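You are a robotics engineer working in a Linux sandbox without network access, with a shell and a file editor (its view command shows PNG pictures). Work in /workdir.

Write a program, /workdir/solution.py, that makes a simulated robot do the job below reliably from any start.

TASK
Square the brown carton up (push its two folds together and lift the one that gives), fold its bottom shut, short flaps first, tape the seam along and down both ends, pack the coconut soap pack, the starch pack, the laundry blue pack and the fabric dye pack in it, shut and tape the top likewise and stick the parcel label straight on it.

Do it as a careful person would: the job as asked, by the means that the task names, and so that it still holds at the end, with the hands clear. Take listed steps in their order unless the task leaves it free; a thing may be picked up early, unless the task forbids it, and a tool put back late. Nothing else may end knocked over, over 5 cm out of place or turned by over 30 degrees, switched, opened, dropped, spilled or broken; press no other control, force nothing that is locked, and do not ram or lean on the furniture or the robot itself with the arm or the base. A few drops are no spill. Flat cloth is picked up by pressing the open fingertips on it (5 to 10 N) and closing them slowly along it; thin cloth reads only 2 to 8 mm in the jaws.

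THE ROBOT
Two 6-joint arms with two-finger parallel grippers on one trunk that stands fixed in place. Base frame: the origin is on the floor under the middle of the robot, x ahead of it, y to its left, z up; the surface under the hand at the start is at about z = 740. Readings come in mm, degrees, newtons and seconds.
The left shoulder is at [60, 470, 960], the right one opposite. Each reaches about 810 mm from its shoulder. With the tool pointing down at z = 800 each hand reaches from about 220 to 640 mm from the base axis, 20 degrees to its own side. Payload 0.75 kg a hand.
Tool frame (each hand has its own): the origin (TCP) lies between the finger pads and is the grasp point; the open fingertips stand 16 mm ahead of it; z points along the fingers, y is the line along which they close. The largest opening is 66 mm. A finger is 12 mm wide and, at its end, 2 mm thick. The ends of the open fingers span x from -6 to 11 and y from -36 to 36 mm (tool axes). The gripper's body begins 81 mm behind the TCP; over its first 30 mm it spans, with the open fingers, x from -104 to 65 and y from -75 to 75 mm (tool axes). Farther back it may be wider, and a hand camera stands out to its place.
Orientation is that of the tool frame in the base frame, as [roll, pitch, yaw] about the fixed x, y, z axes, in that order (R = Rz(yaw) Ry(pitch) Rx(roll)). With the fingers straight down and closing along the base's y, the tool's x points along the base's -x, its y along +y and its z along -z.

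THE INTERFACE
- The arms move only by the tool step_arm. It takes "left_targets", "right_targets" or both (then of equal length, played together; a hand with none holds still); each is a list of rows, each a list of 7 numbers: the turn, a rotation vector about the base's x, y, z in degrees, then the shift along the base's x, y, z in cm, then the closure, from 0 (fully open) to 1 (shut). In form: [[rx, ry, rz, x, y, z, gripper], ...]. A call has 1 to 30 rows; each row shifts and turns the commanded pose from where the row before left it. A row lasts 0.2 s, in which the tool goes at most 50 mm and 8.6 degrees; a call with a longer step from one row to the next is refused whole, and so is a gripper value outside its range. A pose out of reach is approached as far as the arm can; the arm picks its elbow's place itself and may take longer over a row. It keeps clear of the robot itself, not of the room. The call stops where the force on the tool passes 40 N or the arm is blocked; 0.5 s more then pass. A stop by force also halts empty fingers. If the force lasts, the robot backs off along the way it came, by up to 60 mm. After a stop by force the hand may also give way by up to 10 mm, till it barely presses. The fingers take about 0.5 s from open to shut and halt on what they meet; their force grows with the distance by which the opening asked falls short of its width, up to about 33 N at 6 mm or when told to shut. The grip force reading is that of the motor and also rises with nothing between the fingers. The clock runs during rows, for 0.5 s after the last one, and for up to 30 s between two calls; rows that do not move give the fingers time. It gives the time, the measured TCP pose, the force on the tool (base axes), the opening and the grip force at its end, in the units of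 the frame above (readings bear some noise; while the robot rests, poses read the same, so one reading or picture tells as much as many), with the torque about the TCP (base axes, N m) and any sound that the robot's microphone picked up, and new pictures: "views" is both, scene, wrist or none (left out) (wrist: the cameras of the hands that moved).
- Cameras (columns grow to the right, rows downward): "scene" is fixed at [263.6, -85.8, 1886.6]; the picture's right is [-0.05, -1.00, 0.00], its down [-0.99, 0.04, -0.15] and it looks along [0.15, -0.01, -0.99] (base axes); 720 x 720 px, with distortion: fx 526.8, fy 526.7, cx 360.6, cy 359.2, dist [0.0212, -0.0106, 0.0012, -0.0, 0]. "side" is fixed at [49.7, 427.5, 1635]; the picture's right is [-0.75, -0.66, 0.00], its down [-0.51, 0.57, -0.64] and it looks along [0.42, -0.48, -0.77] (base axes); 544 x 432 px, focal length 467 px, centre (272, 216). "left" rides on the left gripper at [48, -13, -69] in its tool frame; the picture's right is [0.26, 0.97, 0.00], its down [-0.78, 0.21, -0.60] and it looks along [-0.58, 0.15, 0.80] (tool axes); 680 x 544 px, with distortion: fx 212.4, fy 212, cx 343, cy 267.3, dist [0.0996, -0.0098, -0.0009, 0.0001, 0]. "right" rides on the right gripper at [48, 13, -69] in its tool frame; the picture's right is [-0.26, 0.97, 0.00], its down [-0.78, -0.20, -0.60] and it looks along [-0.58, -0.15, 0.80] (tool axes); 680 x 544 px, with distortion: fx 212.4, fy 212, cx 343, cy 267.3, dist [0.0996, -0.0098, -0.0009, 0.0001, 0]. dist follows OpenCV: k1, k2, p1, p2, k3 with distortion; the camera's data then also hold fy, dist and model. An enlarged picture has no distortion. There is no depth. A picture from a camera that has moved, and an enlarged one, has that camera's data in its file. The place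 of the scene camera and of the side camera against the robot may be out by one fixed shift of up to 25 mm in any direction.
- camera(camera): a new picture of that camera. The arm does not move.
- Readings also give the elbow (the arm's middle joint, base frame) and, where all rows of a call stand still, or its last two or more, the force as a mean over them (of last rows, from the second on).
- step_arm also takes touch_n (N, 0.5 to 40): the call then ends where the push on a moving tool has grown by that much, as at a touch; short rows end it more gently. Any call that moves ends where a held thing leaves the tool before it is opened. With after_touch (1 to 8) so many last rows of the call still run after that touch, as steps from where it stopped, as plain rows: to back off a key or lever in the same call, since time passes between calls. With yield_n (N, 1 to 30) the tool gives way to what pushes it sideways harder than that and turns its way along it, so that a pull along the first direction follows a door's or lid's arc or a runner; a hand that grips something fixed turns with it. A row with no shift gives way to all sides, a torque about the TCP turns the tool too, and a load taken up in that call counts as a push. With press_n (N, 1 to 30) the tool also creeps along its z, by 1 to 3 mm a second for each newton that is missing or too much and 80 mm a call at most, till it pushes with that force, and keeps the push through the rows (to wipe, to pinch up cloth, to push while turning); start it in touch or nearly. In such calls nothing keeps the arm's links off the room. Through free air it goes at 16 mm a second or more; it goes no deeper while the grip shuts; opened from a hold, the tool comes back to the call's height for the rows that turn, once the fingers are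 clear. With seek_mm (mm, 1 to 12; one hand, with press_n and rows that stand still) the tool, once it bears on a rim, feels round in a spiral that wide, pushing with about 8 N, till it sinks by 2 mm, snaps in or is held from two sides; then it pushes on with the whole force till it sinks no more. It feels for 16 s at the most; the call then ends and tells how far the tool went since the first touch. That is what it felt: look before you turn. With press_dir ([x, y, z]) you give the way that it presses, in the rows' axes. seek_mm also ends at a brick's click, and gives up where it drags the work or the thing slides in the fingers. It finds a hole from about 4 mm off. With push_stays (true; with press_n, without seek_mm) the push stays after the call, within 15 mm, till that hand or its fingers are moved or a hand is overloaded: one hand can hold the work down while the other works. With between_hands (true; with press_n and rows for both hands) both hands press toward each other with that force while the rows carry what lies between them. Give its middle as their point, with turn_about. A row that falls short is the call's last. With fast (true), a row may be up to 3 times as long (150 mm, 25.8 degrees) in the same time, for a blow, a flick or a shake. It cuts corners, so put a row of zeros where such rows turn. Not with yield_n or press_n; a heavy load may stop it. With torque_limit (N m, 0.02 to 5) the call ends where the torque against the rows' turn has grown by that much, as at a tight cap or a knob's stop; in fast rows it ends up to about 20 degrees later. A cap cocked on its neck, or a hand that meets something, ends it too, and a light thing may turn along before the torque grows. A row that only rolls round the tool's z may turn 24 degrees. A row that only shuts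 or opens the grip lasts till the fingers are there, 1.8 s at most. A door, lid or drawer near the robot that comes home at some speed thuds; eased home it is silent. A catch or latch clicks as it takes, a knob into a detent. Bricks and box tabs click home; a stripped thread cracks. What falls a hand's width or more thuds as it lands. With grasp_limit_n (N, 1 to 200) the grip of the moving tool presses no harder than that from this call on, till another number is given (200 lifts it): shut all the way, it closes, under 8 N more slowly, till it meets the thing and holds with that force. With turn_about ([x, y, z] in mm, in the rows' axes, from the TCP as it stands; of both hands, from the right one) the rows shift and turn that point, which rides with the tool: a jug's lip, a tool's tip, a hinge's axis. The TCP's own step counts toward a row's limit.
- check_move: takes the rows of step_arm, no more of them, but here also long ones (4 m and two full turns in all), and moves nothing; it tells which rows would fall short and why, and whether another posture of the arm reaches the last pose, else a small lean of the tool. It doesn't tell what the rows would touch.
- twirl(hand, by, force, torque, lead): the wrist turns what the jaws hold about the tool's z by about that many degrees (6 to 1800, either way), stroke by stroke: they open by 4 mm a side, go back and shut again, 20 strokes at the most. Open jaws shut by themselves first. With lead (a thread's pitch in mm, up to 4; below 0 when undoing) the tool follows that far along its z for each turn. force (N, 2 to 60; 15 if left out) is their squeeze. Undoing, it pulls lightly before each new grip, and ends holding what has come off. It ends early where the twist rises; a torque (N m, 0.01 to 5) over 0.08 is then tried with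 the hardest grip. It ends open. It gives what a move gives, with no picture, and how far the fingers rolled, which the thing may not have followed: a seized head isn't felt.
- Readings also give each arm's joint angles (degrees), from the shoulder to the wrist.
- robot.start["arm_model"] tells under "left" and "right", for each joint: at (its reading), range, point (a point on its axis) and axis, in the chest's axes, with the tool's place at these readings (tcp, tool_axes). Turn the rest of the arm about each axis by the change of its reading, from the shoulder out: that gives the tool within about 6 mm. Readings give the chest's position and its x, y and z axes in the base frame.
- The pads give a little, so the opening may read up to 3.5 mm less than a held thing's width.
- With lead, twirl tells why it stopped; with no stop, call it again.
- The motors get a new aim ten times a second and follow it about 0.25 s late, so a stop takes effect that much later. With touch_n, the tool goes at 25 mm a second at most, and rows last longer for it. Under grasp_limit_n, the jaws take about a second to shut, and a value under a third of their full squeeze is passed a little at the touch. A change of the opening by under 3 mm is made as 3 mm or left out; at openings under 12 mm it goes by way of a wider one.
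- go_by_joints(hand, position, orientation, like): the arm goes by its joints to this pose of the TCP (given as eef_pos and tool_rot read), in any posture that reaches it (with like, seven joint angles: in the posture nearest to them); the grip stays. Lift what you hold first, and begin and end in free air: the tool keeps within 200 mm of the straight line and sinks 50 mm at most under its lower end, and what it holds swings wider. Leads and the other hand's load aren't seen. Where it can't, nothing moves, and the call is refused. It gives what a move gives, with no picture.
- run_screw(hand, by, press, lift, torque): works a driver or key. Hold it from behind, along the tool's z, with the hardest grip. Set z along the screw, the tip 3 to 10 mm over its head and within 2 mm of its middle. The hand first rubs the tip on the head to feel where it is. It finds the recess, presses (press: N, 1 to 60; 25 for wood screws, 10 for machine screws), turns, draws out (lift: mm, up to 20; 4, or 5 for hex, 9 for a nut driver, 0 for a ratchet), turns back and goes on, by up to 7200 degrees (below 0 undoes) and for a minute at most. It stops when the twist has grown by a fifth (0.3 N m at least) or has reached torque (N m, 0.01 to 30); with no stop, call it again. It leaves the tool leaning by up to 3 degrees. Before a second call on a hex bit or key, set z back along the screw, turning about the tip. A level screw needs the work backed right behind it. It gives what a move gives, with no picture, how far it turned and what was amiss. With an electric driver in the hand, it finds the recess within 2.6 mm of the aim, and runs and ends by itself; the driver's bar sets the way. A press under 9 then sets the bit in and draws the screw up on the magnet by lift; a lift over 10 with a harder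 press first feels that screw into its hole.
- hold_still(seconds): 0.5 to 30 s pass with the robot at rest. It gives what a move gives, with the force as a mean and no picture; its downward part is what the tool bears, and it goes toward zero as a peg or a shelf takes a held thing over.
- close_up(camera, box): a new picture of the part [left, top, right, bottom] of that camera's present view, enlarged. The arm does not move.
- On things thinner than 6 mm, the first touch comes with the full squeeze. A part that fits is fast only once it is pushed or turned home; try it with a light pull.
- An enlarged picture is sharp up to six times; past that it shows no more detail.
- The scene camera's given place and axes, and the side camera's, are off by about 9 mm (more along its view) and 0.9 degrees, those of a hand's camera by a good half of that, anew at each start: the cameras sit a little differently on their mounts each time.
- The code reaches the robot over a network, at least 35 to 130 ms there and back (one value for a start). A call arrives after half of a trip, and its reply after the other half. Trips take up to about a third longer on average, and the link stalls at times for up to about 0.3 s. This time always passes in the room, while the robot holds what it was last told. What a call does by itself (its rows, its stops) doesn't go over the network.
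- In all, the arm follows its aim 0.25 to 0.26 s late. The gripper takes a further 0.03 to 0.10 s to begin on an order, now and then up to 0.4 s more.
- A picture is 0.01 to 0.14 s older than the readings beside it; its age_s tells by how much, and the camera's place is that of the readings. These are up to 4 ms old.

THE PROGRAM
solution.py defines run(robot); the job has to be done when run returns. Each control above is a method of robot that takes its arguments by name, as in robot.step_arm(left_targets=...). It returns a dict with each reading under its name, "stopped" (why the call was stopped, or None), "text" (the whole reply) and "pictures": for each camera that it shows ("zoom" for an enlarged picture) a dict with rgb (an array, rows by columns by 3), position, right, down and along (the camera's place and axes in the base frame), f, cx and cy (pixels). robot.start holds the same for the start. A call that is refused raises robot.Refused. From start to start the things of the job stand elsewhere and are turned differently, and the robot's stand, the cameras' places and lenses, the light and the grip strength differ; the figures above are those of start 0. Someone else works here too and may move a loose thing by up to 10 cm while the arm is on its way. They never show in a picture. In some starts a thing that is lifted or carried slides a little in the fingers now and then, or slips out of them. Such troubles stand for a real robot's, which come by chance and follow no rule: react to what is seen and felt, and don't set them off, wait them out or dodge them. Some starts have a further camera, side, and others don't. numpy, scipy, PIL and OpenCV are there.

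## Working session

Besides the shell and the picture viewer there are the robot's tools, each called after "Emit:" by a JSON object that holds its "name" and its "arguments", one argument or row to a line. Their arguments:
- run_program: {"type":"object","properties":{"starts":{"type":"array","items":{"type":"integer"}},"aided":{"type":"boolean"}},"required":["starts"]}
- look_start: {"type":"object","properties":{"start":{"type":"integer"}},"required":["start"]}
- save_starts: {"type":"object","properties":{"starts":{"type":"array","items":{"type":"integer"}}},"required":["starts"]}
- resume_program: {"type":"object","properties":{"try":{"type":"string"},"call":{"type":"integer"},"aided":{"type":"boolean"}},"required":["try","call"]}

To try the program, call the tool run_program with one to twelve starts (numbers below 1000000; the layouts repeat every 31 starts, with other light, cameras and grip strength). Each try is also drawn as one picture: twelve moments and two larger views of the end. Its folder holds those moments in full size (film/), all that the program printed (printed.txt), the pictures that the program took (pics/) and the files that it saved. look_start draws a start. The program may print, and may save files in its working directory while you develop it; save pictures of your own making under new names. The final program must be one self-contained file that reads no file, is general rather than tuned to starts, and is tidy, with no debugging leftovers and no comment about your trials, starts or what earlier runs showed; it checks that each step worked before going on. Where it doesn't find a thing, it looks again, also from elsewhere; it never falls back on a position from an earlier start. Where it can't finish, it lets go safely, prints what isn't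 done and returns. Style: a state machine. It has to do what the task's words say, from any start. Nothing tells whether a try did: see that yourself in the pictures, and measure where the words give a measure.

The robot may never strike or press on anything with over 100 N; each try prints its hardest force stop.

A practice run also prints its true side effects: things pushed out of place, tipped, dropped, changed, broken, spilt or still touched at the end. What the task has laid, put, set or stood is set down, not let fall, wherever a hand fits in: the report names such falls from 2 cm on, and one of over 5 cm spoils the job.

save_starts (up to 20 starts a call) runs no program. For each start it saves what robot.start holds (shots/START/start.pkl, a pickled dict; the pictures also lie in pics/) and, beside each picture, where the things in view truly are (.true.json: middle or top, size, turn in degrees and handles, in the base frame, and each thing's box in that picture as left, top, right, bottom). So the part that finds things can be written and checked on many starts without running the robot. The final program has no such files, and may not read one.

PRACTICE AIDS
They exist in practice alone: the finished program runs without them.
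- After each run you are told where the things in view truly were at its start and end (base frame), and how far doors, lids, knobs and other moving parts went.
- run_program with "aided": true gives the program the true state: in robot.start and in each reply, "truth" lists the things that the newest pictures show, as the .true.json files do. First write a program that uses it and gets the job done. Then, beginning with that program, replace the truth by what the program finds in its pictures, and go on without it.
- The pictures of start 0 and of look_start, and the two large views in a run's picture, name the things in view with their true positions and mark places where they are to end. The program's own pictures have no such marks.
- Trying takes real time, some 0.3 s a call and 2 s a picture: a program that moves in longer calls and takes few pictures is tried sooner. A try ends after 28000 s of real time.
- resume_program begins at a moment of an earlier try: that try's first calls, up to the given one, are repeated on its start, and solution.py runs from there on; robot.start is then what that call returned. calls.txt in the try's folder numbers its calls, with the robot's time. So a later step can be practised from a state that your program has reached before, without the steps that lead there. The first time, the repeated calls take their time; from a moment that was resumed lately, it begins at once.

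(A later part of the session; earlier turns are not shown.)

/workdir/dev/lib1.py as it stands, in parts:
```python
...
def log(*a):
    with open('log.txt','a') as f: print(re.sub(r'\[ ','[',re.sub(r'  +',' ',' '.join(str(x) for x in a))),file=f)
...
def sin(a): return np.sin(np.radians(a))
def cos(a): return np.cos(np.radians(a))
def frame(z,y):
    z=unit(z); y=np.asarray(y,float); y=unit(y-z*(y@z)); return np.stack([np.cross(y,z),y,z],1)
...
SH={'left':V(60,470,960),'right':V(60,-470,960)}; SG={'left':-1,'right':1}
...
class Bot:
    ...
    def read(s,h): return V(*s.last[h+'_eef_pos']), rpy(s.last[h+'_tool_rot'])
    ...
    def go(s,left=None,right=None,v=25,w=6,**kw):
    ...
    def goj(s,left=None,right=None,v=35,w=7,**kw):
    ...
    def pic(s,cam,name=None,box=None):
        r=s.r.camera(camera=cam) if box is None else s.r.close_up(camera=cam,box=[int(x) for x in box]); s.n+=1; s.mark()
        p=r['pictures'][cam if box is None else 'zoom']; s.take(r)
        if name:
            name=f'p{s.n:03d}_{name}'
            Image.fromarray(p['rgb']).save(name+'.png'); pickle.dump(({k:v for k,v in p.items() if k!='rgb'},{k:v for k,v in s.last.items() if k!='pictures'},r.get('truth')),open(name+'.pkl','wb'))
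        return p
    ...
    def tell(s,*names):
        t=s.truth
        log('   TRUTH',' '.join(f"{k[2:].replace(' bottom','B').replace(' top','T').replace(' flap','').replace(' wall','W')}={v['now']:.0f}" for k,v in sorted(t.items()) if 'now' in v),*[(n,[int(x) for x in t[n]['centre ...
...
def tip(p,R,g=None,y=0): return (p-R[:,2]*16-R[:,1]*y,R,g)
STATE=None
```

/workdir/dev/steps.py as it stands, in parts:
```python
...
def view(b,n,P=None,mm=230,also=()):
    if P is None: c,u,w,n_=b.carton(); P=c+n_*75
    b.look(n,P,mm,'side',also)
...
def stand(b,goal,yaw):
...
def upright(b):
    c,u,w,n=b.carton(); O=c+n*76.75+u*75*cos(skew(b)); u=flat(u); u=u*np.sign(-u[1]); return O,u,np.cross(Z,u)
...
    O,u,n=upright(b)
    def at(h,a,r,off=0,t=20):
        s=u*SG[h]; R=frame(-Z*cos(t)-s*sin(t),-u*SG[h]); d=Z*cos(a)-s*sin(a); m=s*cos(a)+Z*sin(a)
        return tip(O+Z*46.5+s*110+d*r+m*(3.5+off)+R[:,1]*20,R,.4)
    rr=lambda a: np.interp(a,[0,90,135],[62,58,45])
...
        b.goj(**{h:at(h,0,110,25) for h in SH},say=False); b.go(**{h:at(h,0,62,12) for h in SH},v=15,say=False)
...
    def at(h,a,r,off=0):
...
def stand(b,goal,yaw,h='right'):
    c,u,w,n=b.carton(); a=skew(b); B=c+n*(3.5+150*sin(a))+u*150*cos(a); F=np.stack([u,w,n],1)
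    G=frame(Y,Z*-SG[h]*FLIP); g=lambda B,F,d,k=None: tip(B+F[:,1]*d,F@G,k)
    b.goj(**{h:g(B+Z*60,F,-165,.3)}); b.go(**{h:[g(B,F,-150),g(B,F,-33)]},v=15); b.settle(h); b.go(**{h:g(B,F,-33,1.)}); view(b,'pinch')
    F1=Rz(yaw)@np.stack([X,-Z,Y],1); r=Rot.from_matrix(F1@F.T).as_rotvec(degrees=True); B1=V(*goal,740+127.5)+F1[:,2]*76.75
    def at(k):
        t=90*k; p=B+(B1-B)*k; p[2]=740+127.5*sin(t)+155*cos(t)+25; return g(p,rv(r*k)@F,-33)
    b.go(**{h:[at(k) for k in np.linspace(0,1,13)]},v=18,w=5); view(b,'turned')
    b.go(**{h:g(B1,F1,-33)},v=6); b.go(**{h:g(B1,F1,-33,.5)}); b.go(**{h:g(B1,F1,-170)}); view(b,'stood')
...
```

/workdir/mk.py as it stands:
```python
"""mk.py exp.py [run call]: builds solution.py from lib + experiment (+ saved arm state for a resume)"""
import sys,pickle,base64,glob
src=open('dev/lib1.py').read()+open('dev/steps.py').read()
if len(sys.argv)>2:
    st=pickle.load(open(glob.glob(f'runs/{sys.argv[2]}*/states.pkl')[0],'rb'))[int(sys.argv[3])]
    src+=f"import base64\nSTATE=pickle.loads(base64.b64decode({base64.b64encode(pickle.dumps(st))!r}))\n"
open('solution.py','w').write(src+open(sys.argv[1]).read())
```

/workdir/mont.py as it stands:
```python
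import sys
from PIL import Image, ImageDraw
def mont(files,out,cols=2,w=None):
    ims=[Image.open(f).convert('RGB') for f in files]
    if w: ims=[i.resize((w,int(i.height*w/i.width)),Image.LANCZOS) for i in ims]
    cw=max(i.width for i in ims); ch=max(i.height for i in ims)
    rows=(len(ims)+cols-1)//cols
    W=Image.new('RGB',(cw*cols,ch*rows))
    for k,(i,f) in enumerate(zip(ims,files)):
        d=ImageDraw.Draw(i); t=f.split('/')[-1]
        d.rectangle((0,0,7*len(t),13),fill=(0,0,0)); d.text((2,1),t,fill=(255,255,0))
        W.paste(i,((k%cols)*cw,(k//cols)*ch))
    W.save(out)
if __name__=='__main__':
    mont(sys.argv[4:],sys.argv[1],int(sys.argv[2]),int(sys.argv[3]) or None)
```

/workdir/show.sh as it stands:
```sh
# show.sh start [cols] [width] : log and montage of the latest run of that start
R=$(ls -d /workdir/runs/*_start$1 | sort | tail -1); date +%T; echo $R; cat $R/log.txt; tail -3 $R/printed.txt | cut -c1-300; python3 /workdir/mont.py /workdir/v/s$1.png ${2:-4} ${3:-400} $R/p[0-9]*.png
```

View /workdir/v/s15.png

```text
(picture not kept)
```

```bash
cd /workdir
python3 - <<'E'
s=open('dev/steps.py').read()
a=s.index('def shorts('); z=s.index('def stand(b,goal,yaw,h=')
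s=s[:a]+'''def shorts(b,amax=128):
    O,u,n=upright(b)
    def at(h,a,r,off=0,t=20):
        s=u*SG[h]; R=frame(-Z*cos(t)-s*sin(t),-u*SG[h]); d=Z*cos(a)-s*sin(a); m=s*cos(a)+Z*sin(a)
        return tip(O+Z*46.5+s*110+d*r+m*(3.5+off)+R[:,1]*20,R,.4)
    rr=lambda a: np.interp(a,[0,90,135],[62,58,45])
    if not STATE or b.n<60:
        b.goj(**{h:at(h,0,110,25) for h in SH},say=False); b.go(**{h:at(h,0,62,12) for h in SH},v=15,say=False)
        b.go(**{h:[at(h,a,rr(a)) for a in (0,10,25,45)] for h in SH},v=5,say=False)
    b.go(**{h:[at(h,a,rr(a)) for a in (45,70,90,110,amax)] for h in SH},v=8); view(b,'f130')
    b.go(**{h:[at(h,a,50) for a in (90,60)]+[at(h,15,110)] for h in SH},v=12,say=False)
def longs(b):
    O,u,n=upright(b); T=O+Z*50.5
    R={h:frame(-Z*cos(36)-u*SG[h]*sin(36),n*SG[h]) for h in SH}
    def at(h,a,r,off=0):
        s=n*SG[h]; d=Z*cos(a)-s*sin(a); m=s*cos(a)+Z*sin(a)
        return tip(T+s*77+d*r+m*(3.5+off)+Z*3.5*a/90,R[h],1.)
    b.goj(**{h:at(h,0,125,25) for h in SH},say=False); b.go(**{h:at(h,0,58,22) for h in SH},v=15,say=False)
    for A,o in (((0,10),6),((20,30),1),((45,60),0),((75,90),-3)):
        r=b.go(**{h:[at(h,a,56,o) for a in A] for h in SH},v=5); view(b,'l%d'%A[1],T)
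        assert not r['stopped']
'''+s[z:]
open('dev/steps.py','w').write(s)
E
cat > dev/e9.py <<'E'
def run(robot):
    b=Bot(robot,STATE); b.pic('scene')
    try:
        shorts(b); b.pic('scene'); b.tell(); longs(b)
    except AssertionError as e: log('ERR',e)
E
python3 mk.py dev/e9.py 024_start15 78
```

```text
(no output)
```

Emit:
{"name": "resume_program", "arguments": {
  "try": "024_start15",
  "call": 78,
  "aided": true
}}

```text
start 15: the program ran to its end; ended at 131 s after 3 calls; force stops 0; side effects: carton left bottom is still touched; carton right bottom is still touched; picture: runs/025_start15/film.png
truly, at the start (base frame, mm): brown carton middle [446.0, -10.0, 742.0], turned -90.0 degrees; coconut soap pack middle [427.0, 347.0, 762.0], turned -34.0 degrees; brown carton inside top [401.0, -10.0, 818.0], turned -90.0 degrees; starch pack middle [377.0, 274.0, 761.0], turned -34.0 degrees; laundry blue pack middle [533.0, 274.0, 759.0], turned -34.0 degrees; fabric dye pack middle [483.0, 202.0, 758.0], turned -34.0 degrees; parcel label middle [420.0, -522.0, 815.0], turned -90.0 degrees; brown carton back bottom flap middle [357.0, -160.0, 751.0], turned to 0.0 degrees (shut 90.0, open 0.0); brown carton back wall middle [446.0, -160.0, 751.0], turned to 178.0 degrees (shut 90.0, open 0.0); brown carton front bottom flap middle [357.0, -10.0, 742.0], turned to 0.0 degrees (shut 90.0, open 0.0); brown carton left bottom flap middle [361.0, 25.0, 748.0], turned to 0.0 degrees (shut 90.0, open 0.0); goods tray middle [455.0, 274.0, 745.0], turned -124.0 degrees; brown carton left wall middle [446.0, 25.0, 748.0], turned to 2.0 degrees (shut 90.0, open 0.0); brown carton back top flap middle [535.0, -160.0, 751.0],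 turned to 0.0 degrees (shut 90.0, open 0.0); brown carton front top flap middle [535.0, -10.0, 742.0], turned to 0.0 degrees (shut 90.0, open 0.0); brown carton left top flap middle [531.0, 25.0, 748.0], turned to 0.0 degrees (shut 90.0, open 0.0)
truly, at the end (base frame, mm): brown carton middle [306.0, -101.0, 866.0], turned -92.0 degrees; coconut soap pack middle [427.0, 347.0, 762.0], turned -34.0 degrees; brown carton inside top [383.0, -103.0, 911.0], turned -92.0 degrees; starch pack middle [377.0, 274.0, 761.0], turned -34.0 degrees; laundry blue pack middle [533.0, 274.0, 759.0], turned -34.0 degrees; fabric dye pack middle [483.0, 202.0, 758.0], turned -34.0 degrees; parcel label middle [420.0, -522.0, 815.0], turned -90.0 degrees; brown carton right bottom flap middle [381.0, -187.0, 893.0], turned to 122.7 degrees (shut 90.0, open 0.0); brown carton left bottom flap middle [384.0, -28.0, 893.0], turned to 121.5 degrees (shut 90.0, open 0.0); brown carton right wall middle [379.0, -219.0, 866.0], turned to 87.2 degrees (shut 90.0, open 0.0); brown carton left wall middle [386.0, 5.0, 866.0], turned to 87.2 degrees (shut 90.0, open 0.0); brown carton back wall middle [459.0, -113.0, 866.0], turned to 92.8 degrees (shut 90.0, open 0.0); brown carton back bottom flap middle [460.0, -113.0, 955.0], turned to -1.5 degrees (shut 90.0, open 0.0); brown carton front bottom flap middle [305.0, -101.0, 955.0], turned to -1.4 degrees (shut 90.0, open 0.0); brown carton right top flap middle [379.0, -219.0, 781.0], turned to -0.0 degrees (shut 90.0, open 0.0); brown carton left top flap middle [386.0, 5.0, 782.0], turned to 0.0 degrees (shut 90.0, open 0.0)
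truly, parts that move: brown carton back bottom flap turns from 90 (shut) to 0 (open) degrees: 0 at the start, -1.5 to 1.5 on the way, -1.5 at the end; brown carton back wall turns from 90 (shut) to 0 (open) degrees: 178 at the start, 92.6 to 178 on the way, 92.8 at the end; brown carton front bottom flap turns from 90 (shut) to 0 (open) degrees: 0 at the start, -1.5 to 0.2 on the way, -1.4 at the end; brown carton left bottom flap turns from 90 (shut) to 0 (open) degrees: 0 at the start, 0 to 121.5 on the way, 121.5 at the end; brown carton left wall turns from 90 (shut) to 0 (open) degrees: 2 at the start, 2 to 87.4 on the way, 87.2 at the end; brown carton back top flap turns from 90 (shut) to 0 (open) degrees: 0 at the start, 0 to 0.4 on the way, 0.3 at the end; brown carton front top flap turns from 90 (shut) to 0 (open) degrees: 0 at the start, 0 to 0 on the way, 0 at the end; brown carton left top flap turns from 90 (shut) to 0 (open) degrees: 0 at the start, 0 to 0 on the way, 0 at the end
```

```bash
cd /workdir && sh show.sh 15 3 480 | cut -c1-160
```

```text
17:57:00
/workdir/runs/025_start15
#80 t131 l p[388 -54 912] e[0 -4 4] er1.0 F[13 -21 3] g39.4
#80 t131 r p[382 -161 910] e[-2 4 1] er0.6 F[10 10 1] g39.1
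 TRUTH backB=-2 backW=93 frontB=-1 leftB=122 leftT=0 leftW=87 rightB=123 rightT=-0 rightW=87 ('c', [306, -101, 866], -92.0, 90)
ERR ('path', 'left', array([388.4, -35.9, 1041.5]), None)
```

View /workdir/v/s15.png

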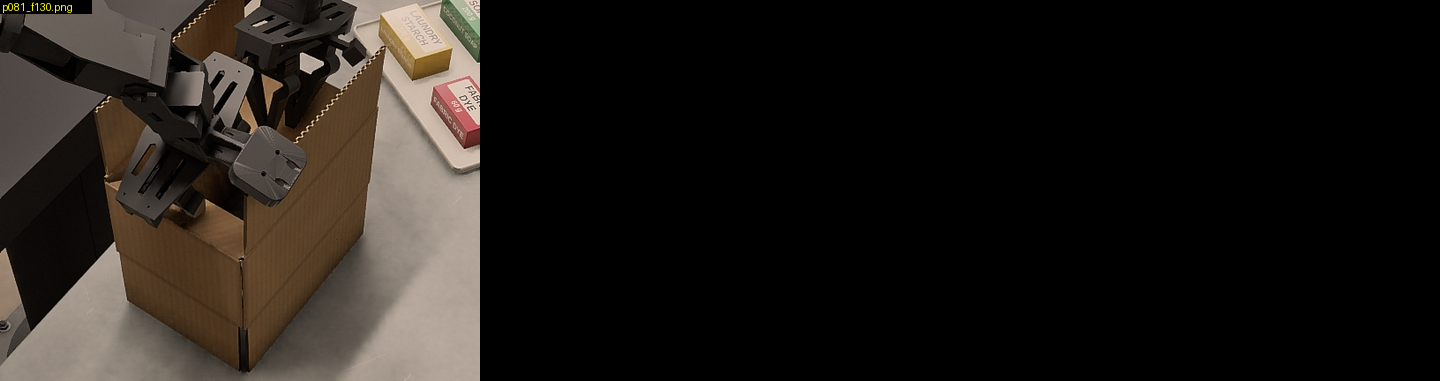

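```bash
cd /workdir; ls; ls dev runs
```

```text
dev
last.sh
mk.py
mont.py
pics
runs
shots
show.sh
solution.py
start0
v
dev:
cal1.py
cal2.py
cal3.py
cal4.py
e1.py
e10.py
e11.py
e12.py
e2.py
e3.py
e4.py
e5.py
e6.py
e7.py
e8.py
e9.py
fr.py
fr2.py
fr3.py
grid.py
lib0.py
lib1.py
rect.py
room.py
steps.py
stiff.py
t.py

runs:
003_start0
004_start0
005_start0
006_start0
007_start0
007_start31
008_start0
008_start15
008_start4
009_start0
010_start0
010_start15
010_start4
011_start0
011_start15
012_start0
013_start0
013_start15
014_start0
014_start15
014_start4
015_start0
015_start15
015_start4
016_start0
016_start15
017_start0
017_start15
018_start15
019_start15
020_start15
021_start15
022_start15
023_start15
024_start15
025_start15
```

```bash
cd /workdir; cat dev/lib1.py
```

```text
import numpy as np, cv2, pickle, time, re
from PIL import Image
from scipy.spatial.transform import Rotation as Rot
np.set_printoptions(precision=1,suppress=True,linewidth=160)
def log(*a):
    with open('log.txt','a') as f: print(re.sub(r'\[ ','[',re.sub(r'  +',' ',' '.join(str(x) for x in a))),file=f)
def V(*a): return np.array(a,float)
def unit(v): v=np.asarray(v,float); return v/np.linalg.norm(v)
def rv(x): return Rot.from_rotvec(x,degrees=True).as_matrix()
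def rot(axis,deg): return rv(unit(axis)*deg)
def rpy(a): return Rot.from_euler('xyz',a,degrees=True).as_matrix()
def sin(a): return np.sin(np.radians(a))
def cos(a): return np.cos(np.radians(a))
def frame(z,y):
    z=unit(z); y=np.asarray(y,float); y=unit(y-z*(y@z)); return np.stack([np.cross(y,z),y,z],1)
DOWN=frame([0,0,-1],[0,1,0])
X,Y,Z=np.eye(3)
def Rz(a): c,s=cos(a),sin(a); return np.array([[c,-s,0],[s,c,0],[0,0,1]])
def Ry(a): c,s=cos(a),sin(a); return np.array([[c,0,s],[0,1,0],[-s,0,c]])
SH={'left':V(60,470,960),'right':V(60,-470,960)}; SG={'left':-1,'right':1}
LO=V(-175,-104,2,-175,-105,-175); HI=V(175,70,178,175,126,175)
L1,L2,L3,A1=305.94,300.0,199.7,11.31
FR=V(.2,1.1,.5,.22,.23,.28)
CAL={0:{'left':([0.74,-0.12,-0.33,-0.81,0.89,1.56],[4.85,4.07,-0.92]),'right':([-0.92,0.23,-0.4,1.79,-1.38,-0.37],[-8.46,1.43,0.32])},
 4:{'left':([1.45,0.98,-1.46,-4.44,-2.69,1.37],[-14.58,1.23,-0.88]),'right':([-0.33,0.38,-0.41,0.21,2.49,-1.48],[4.45,1.76,0.08])},
 15:{'left':([-0.13,0.07,-0.28,1.43,2.52,0.66],[9.3,6.28,2.04]),'right':([0.65,0.07,-0.07,-2.56,0.3,2.55],[-1,3.64,-1.36])}}
def fk(h,q):
    s=SG[h]; B=Rz(s*q[0]); F=B@Ry(q[1]+q[2]); R=F@Rz(s*q[3])@Ry(q[4])@Rz(s*q[5])
    return SH[h]+(B@Ry(q[1]+A1))[:,2]*L1+F[:,2]*L2+R[:,2]*L3,R
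def wrap(a): return (a+180)%360-180
def iks(h,p,R):
    s=SG[h]; w=p-R[:,2]*L3-SH[h]; d=np.linalg.norm(w)
    if d>L1+L2-1: return []
    q1=np.degrees(np.arctan2(w[1],w[0])); a=np.degrees(np.arctan2(np.hypot(w[0],w[1]),w[2]))
    b=np.degrees(np.arccos((L1*L1+d*d-L2*L2)/(2*L1*d))); e=np.degrees(np.arccos((d*d-L1*L1-L2*L2)/(2*L1*L2)))
    q2=a-b-A1; q3=e+A1; M=(Rz(q1)@Ry(q2+q3)).T@R
    q5=np.degrees(np.arccos(np.clip(M[2,2],-1,1))); q4=np.degrees(np.arctan2(M[1,2],M[0,2])); q6=np.degrees(np.arctan2(M[2,1],-M[2,0]))
    return [V(s*q1,q2,q3,s*q4,q5,s*q6),V(s*q1,q2,q3,wrap(s*q4+180),-q5,wrap(s*q6+180))]
def margin(q): return min((q-LO).min(),(HI-q).min())
def ik(h,p,R,near):
    c=iks(h,p,R)
    if not c: return None
    for q in c: q[[3,5]]=near[[3,5]]+wrap(q[[3,5]]-near[[3,5]])
    return min(c,key=lambda q:np.abs(q-near).sum())
def sag(h,q):
    s=SG[h]; F=Rz(s*q[0])@Ry(q[1]+q[2]); t=np.cross(fk(h,q)[1][:,2],-Z); f=sin(q[1]+q[2])
    return V(0,1.2*sin(q[1]+A1)+.55*f,.4*f,.55*s*t@F[:,2],.15*t@(F@Rz(s*q[3]))[:,1],0)
def ang(A,B): return np.degrees(Rot.from_matrix(A@B.T).magnitude())
class Arm:
    def __init__(s,h,cal):
        s.h=h; s.off=V(*cal[0]); s.base=V(*cal[1]); s.side=np.zeros(6); s.trim=np.zeros(6); s.g=0.
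    def true(s,q): p,R=fk(s.h,q+s.off); return p+s.base,R
    def solve(s,p,R,near):
        q=ik(s.h,p-s.base,R,near+s.off); return None if q is None else q-s.off
    def sync(s,cmd,q): s.cmd=cmd; s.aim=q.copy(); s.trim=np.zeros(6); s.side=np.clip((ik(s.h,*cmd,q)+sag(s.h,q)-q)/FR,-1,1); s.trim=ik(s.h,*cmd,q)+sag(s.h,q)-q-s.side*FR
SCN={0:263.6,4:-89.0,15:97.6}
GUN={0:([374.,-422,769],-3),4:([357.,-332,769],0),15:([357.,-382,769],0)}
class Bot:
    def __init__(s,robot,state=None):
        s.r=robot; s.last=robot.start; s.n=0; s.truth={}; s.take(robot.start); s.states={}
        if state:
            s.n=state[0]; s.M=state[2]; s.A={h:Arm(h,CAL[s.M['start']][h]) for h in SH}
            for h in SH: s.A[h].__dict__.update(state[1][h])
            return
        P=robot.start['pictures']; start=min(SCN,key=lambda k:abs(SCN[k]-P['scene']['position'][0]))
        s.M=dict(start=start,T0=s.truth,cams={k:dict({a:b for a,b in P[k].items() if a!='rgb'},shape=P[k]['rgb'].shape) for k in ('scene','side') if k in P})
        s.A={h:Arm(h,CAL[start][h]) for h in SH}
        for h,a in s.A.items():
            p=V(350,-450*SG[h],1080)
            s.last=robot.go_by_joints(hand=h,position=list(p),orientation=[180,0,180]); s.n+=1; a.sync((p,DOWN),s.q(h)); a.trim*=0
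    def take(s,r):
        if r.get('truth'): s.truth={t['name'].replace('brown carton','c').replace('blue tape ',''):t for t in r['truth']}
    def mark(s):
        s.states[s.n]=(s.n,{h:pickle.loads(pickle.dumps(a.__dict__)) for h,a in s.A.items()},pickle.loads(pickle.dumps(s.M))); pickle.dump(s.states,open('states.pkl','wb'))
    def look(s,name,P,mm=250,cam='side',also=()):
        c=s.M['cams'][cam]; s.pic(cam,name,boxat(c,P,c['f']*mm/np.linalg.norm(P-c['position']))); s.tell(*also)
    def read(s,h): return V(*s.last[h+'_eef_pos']), rpy(s.last[h+'_tool_rot'])
    def q(s,h):
        q=np.array(s.last[h+'_joint angles'])[[0,1,3,4,5,6]]; return q
    def pose(s,h): return s.A[h].true(s.q(h))
    def aim(s,h): return s.A[h].true(s.A[h].aim)
    def force(s,h): return V(*s.last[h+'_contact_force'])
    def go(s,left=None,right=None,v=25,w=6,**kw):
        W={h:([x] if isinstance(x,tuple) else list(x)) for h,x in (('left',left),('right',right)) if x is not None}
        W={h:[tuple(q)+(None,)*(3-len(q)) for q in x] for h,x in W.items()}
        m=max(len(x) for x in W.values()); counts=np.ones(m,int); full={}
        for h in W:
            W[h]+=[(None,None,None)]*(m-len(W[h])); p,R=s.aim(h); g=s.A[h].g; full[h]=[(p,R,g)]
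            for i,(p2,R2,g2) in enumerate(W[h]):
                p2=p if p2 is None else np.asarray(p2,float); R2=R if R2 is None else R2; g=g if g2 is None else g2
                counts[i]=max(counts[i],np.ceil(np.linalg.norm(p2-p)/v-1e-6),np.ceil(ang(R2,R)/w-1e-6))
                p,R=p2,R2; full[h].append((p,R,g))
        paths={}
        for h in W:
            paths[h]=[]; q=s.A[h].aim
            for (p,R,_),(p2,R2,g),n in zip(full[h],full[h][1:],counts):
                r=Rot.from_matrix(R2@R.T).as_rotvec(degrees=True)
                for k in range(1,n+1):
                    q=s.A[h].solve(p+(p2-p)*k/n,rv(r*k/n)@R,q); assert q is not None and margin(q)>0,('path',h,p2,q)
                    paths[h].append((q,g))
        return s.play(paths,**kw)
    def goj(s,left=None,right=None,v=35,w=7,**kw):
        T={h:tuple(x)+(None,)*(4-len(x)) for h,x in (('left',left),('right',right)) if x is not None}; Q={}
        for h,(p,R,g,near) in T.items():
            a=s.A[h]; c=[q-a.off for q in iks(h,p-a.base,R)]; assert any(margin(q)>0 for q in c),('unreachable',h,p,c)
            Q[h]=(a.aim,min([q for q in c if margin(q)>0],key=lambda q:np.abs(q-(a.aim if near is None else near)).sum()))
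        n=int(max(np.abs(b-a).max() for a,b in Q.values())/10)+1
        while True:
            P={h:[fk(h,a+(b-a)*k/n) for k in range(n+1)] for h,(a,b) in Q.items()}
            if all(np.linalg.norm(b[0]-a[0])<v and ang(b[1],a[1])<w for p in P.values() for a,b in zip(p,p[1:])): break
            n+=1
        return s.play({h:[(a+(b-a)*k/n,s.A[h].g if T[h][2] is None else T[h][2]) for k in range(1,n+1)] for h,(a,b) in Q.items()},**kw)
    def settle(s,*hs,tol=1.2,n=3):
        for i in range(n):
            todo=[h for h in hs if np.linalg.norm(s.pose(h)[0]-s.aim(h)[0])>tol]
            if not todo: break
            for h in todo:
                a=s.A[h]; e=a.aim-s.q(h); big=np.abs(e)>.1; same=np.sign(e)==np.sign(a.side)
                a.trim=np.clip(a.trim+e*big*np.where(same,.9,.5),-.7,.7); a.side=np.where(big,np.sign(e)*np.where(same,np.maximum(np.abs(a.side),.8),.5),a.side)
            s.play({h:[(s.A[h].aim,s.A[h].g)] for h in todo})
    def play(s,paths,say=True,**kw):
        rows={h:[] for h in paths}; hist={}
        for h,P in paths.items():
            a=s.A[h]; side=a.side; aim=a.aim; hist[h]=[(a.cmd,aim,side,a.g)]
            for q,g in P:
                side=np.clip(side+(q-aim)/.15,-1,1); aim=q
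                hist[h].append((fk(h,np.clip(q-sag(h,q)+FR*side+a.trim,LO,HI)),q,side,g))
        N=len(P); H={h:[hist[h][0]] for h in paths}
        for k in range(1,N+1):
            m=max(int(max(np.linalg.norm(x[k][0][0]-x[k-1][0][0])/49,ang(x[k][0][1],x[k-1][0][1])/8.5))+1 for x in hist.values())
            for h,x in hist.items():
                (p,R),(p2,R2)=x[k-1][0],x[k][0]; r=Rot.from_matrix(R2@R.T).as_rotvec(degrees=True)
                for j in range(1,m+1):
                    rows[h].append([float(y) for y in (*r/m,*(p2-p)/10/m,x[k][3])]); H[h].append(((p+(p2-p)*j/m,rv(r*j/m)@R),x[k-1][1]+(x[k][1]-x[k-1][1])*j/m,*x[k][2:]))
        N=len(rows[h]); views=kw.pop('views',None)
        for i in range(0,N,30):
            a={h+'_targets':rows[h][i:i+30] for h in paths}
            if views and i+30>=N: a['views']=views
            s.last=s.r.step_arm(**a,**kw); s.n+=1; s.take(s.last)
            for h in paths: a=s.A[h]; a.cmd,a.aim,a.side,a.g=H[h][min(i+30,N)]
            odd={k:v for k,v in s.last.items() if not k.startswith(('left_','right_','chest','stopped','stops so')) and 'allow a turn' not in k and k not in('t','text','pictures','truth')}
            if odd: log('  NOTE',odd)
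            st=s.last['stopped']
            if st or any('out of reach' in k for k in odd):
                log('  STOP',st)
                for h in paths:
                    a=s.A[h]; p=s.read(h)[0]
                    if st and 'now the measured' in st: a.cmd=s.read(h); a.aim=s.q(h); a.side=np.clip(sag(h,a.aim)/FR,-1,1); a.trim*=0; continue
                    best=None; P=H[h][i:i+31]
                    for x,y in zip(P,P[1:]):
                        a0=x[0][0]; d=y[0][0]-a0; f=np.clip((p-a0)@d/max(d@d,1e-9),0,1); e=np.linalg.norm(a0+f*d-p)
                        if best is None or e<best[0]: best=(e,(a0+f*d,x[0][1] if f<.5 else y[0][1]),x[1]+f*(y[1]-x[1]),y[2])
                    a.cmd,a.aim,a.side=best[1:]
                break
        if say: s.say(paths)
        s.mark()
        return s.last
    def say(s,hs=('left','right')):
        for h in hs:
            p,R=s.pose(h); p2,R2=s.aim(h)
            log(f"#{s.n} t{s.last['t']:.0f} {h[0]} p{p.round().astype(int)} e{(p-p2).round().astype(int)} er{ang(R,R2):.1f} F{s.force(h).round().astype(int)} g{s.last[h+'_grip_width']}")
    def wait(s,t): s.last=s.r.hold_still(seconds=t); s.n+=1; s.take(s.last); s.mark()
    def pic(s,cam,name=None,box=None):
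        r=s.r.camera(camera=cam) if box is None else s.r.close_up(camera=cam,box=[int(x) for x in box]); s.n+=1; s.mark()
        p=r['pictures'][cam if box is None else 'zoom']; s.take(r)
        if name:
            name=f'p{s.n:03d}_{name}'
            Image.fromarray(p['rgb']).save(name+'.png'); pickle.dump(({k:v for k,v in p.items() if k!='rgb'},{k:v for k,v in s.last.items() if k!='pictures'},r.get('truth')),open(name+'.pkl','wb'))
        return p
    def carton(s):
        t=s.truth; c=V(*t['c']['centre'])
        W=-unit(np.mean([x['axis'] for k,x in t.items() if k.endswith(' wall')],0))
        u=unit(np.mean([V(*t['c '+k+' flap']['axis'])*g for k,g in (('front top',1),('front bottom',-1),('back top',-1),('back bottom',1)) if 'c '+k+' flap' in t],0))
        u=unit(u-W*(u@W)); return c,u,W,np.cross(u,W)
    def tell(s,*names):
        t=s.truth
        log('   TRUTH',' '.join(f"{k[2:].replace(' bottom','B').replace(' top','T').replace(' flap','').replace(' wall','W')}={v['now']:.0f}" for k,v in sorted(t.items()) if 'now' in v),*[(n,[int(x) for x in t[n]['centre']],t[n].get('yaw'),t[n].get('tilt')) for n in ('c',)+names if n in t])
def project(c,P):
    P=np.atleast_2d(P)-c['position']; d=P@c['along']; x=P@c['right']/d; y=P@c['down']/d
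    if 'dist' in c:
        k1,k2,p1,p2,k3=c['dist']; r2=x*x+y*y; f=1+r2*(k1+r2*(k2+r2*k3))
        x,y=x*f+2*p1*x*y+p2*(r2+2*x*x),y*f+p1*(r2+2*y*y)+2*p2*x*y
    return np.stack([c['cx']+c['f']*x,c['cy']+c.get('fy',c['f'])*y],1)
def boxat(c,P,half):
    u,v=project(c,P)[0]; H,W=c['shape'][:2]; hv=half*H/W
    u=np.clip(u,half,W-half); v=np.clip(v,hv,H-hv)
    return [u-half,v-hv,u+half,v+hv]
def tip(p,R,g=None,y=0): return (p-R[:,2]*16-R[:,1]*y,R,g)
STATE=None
```

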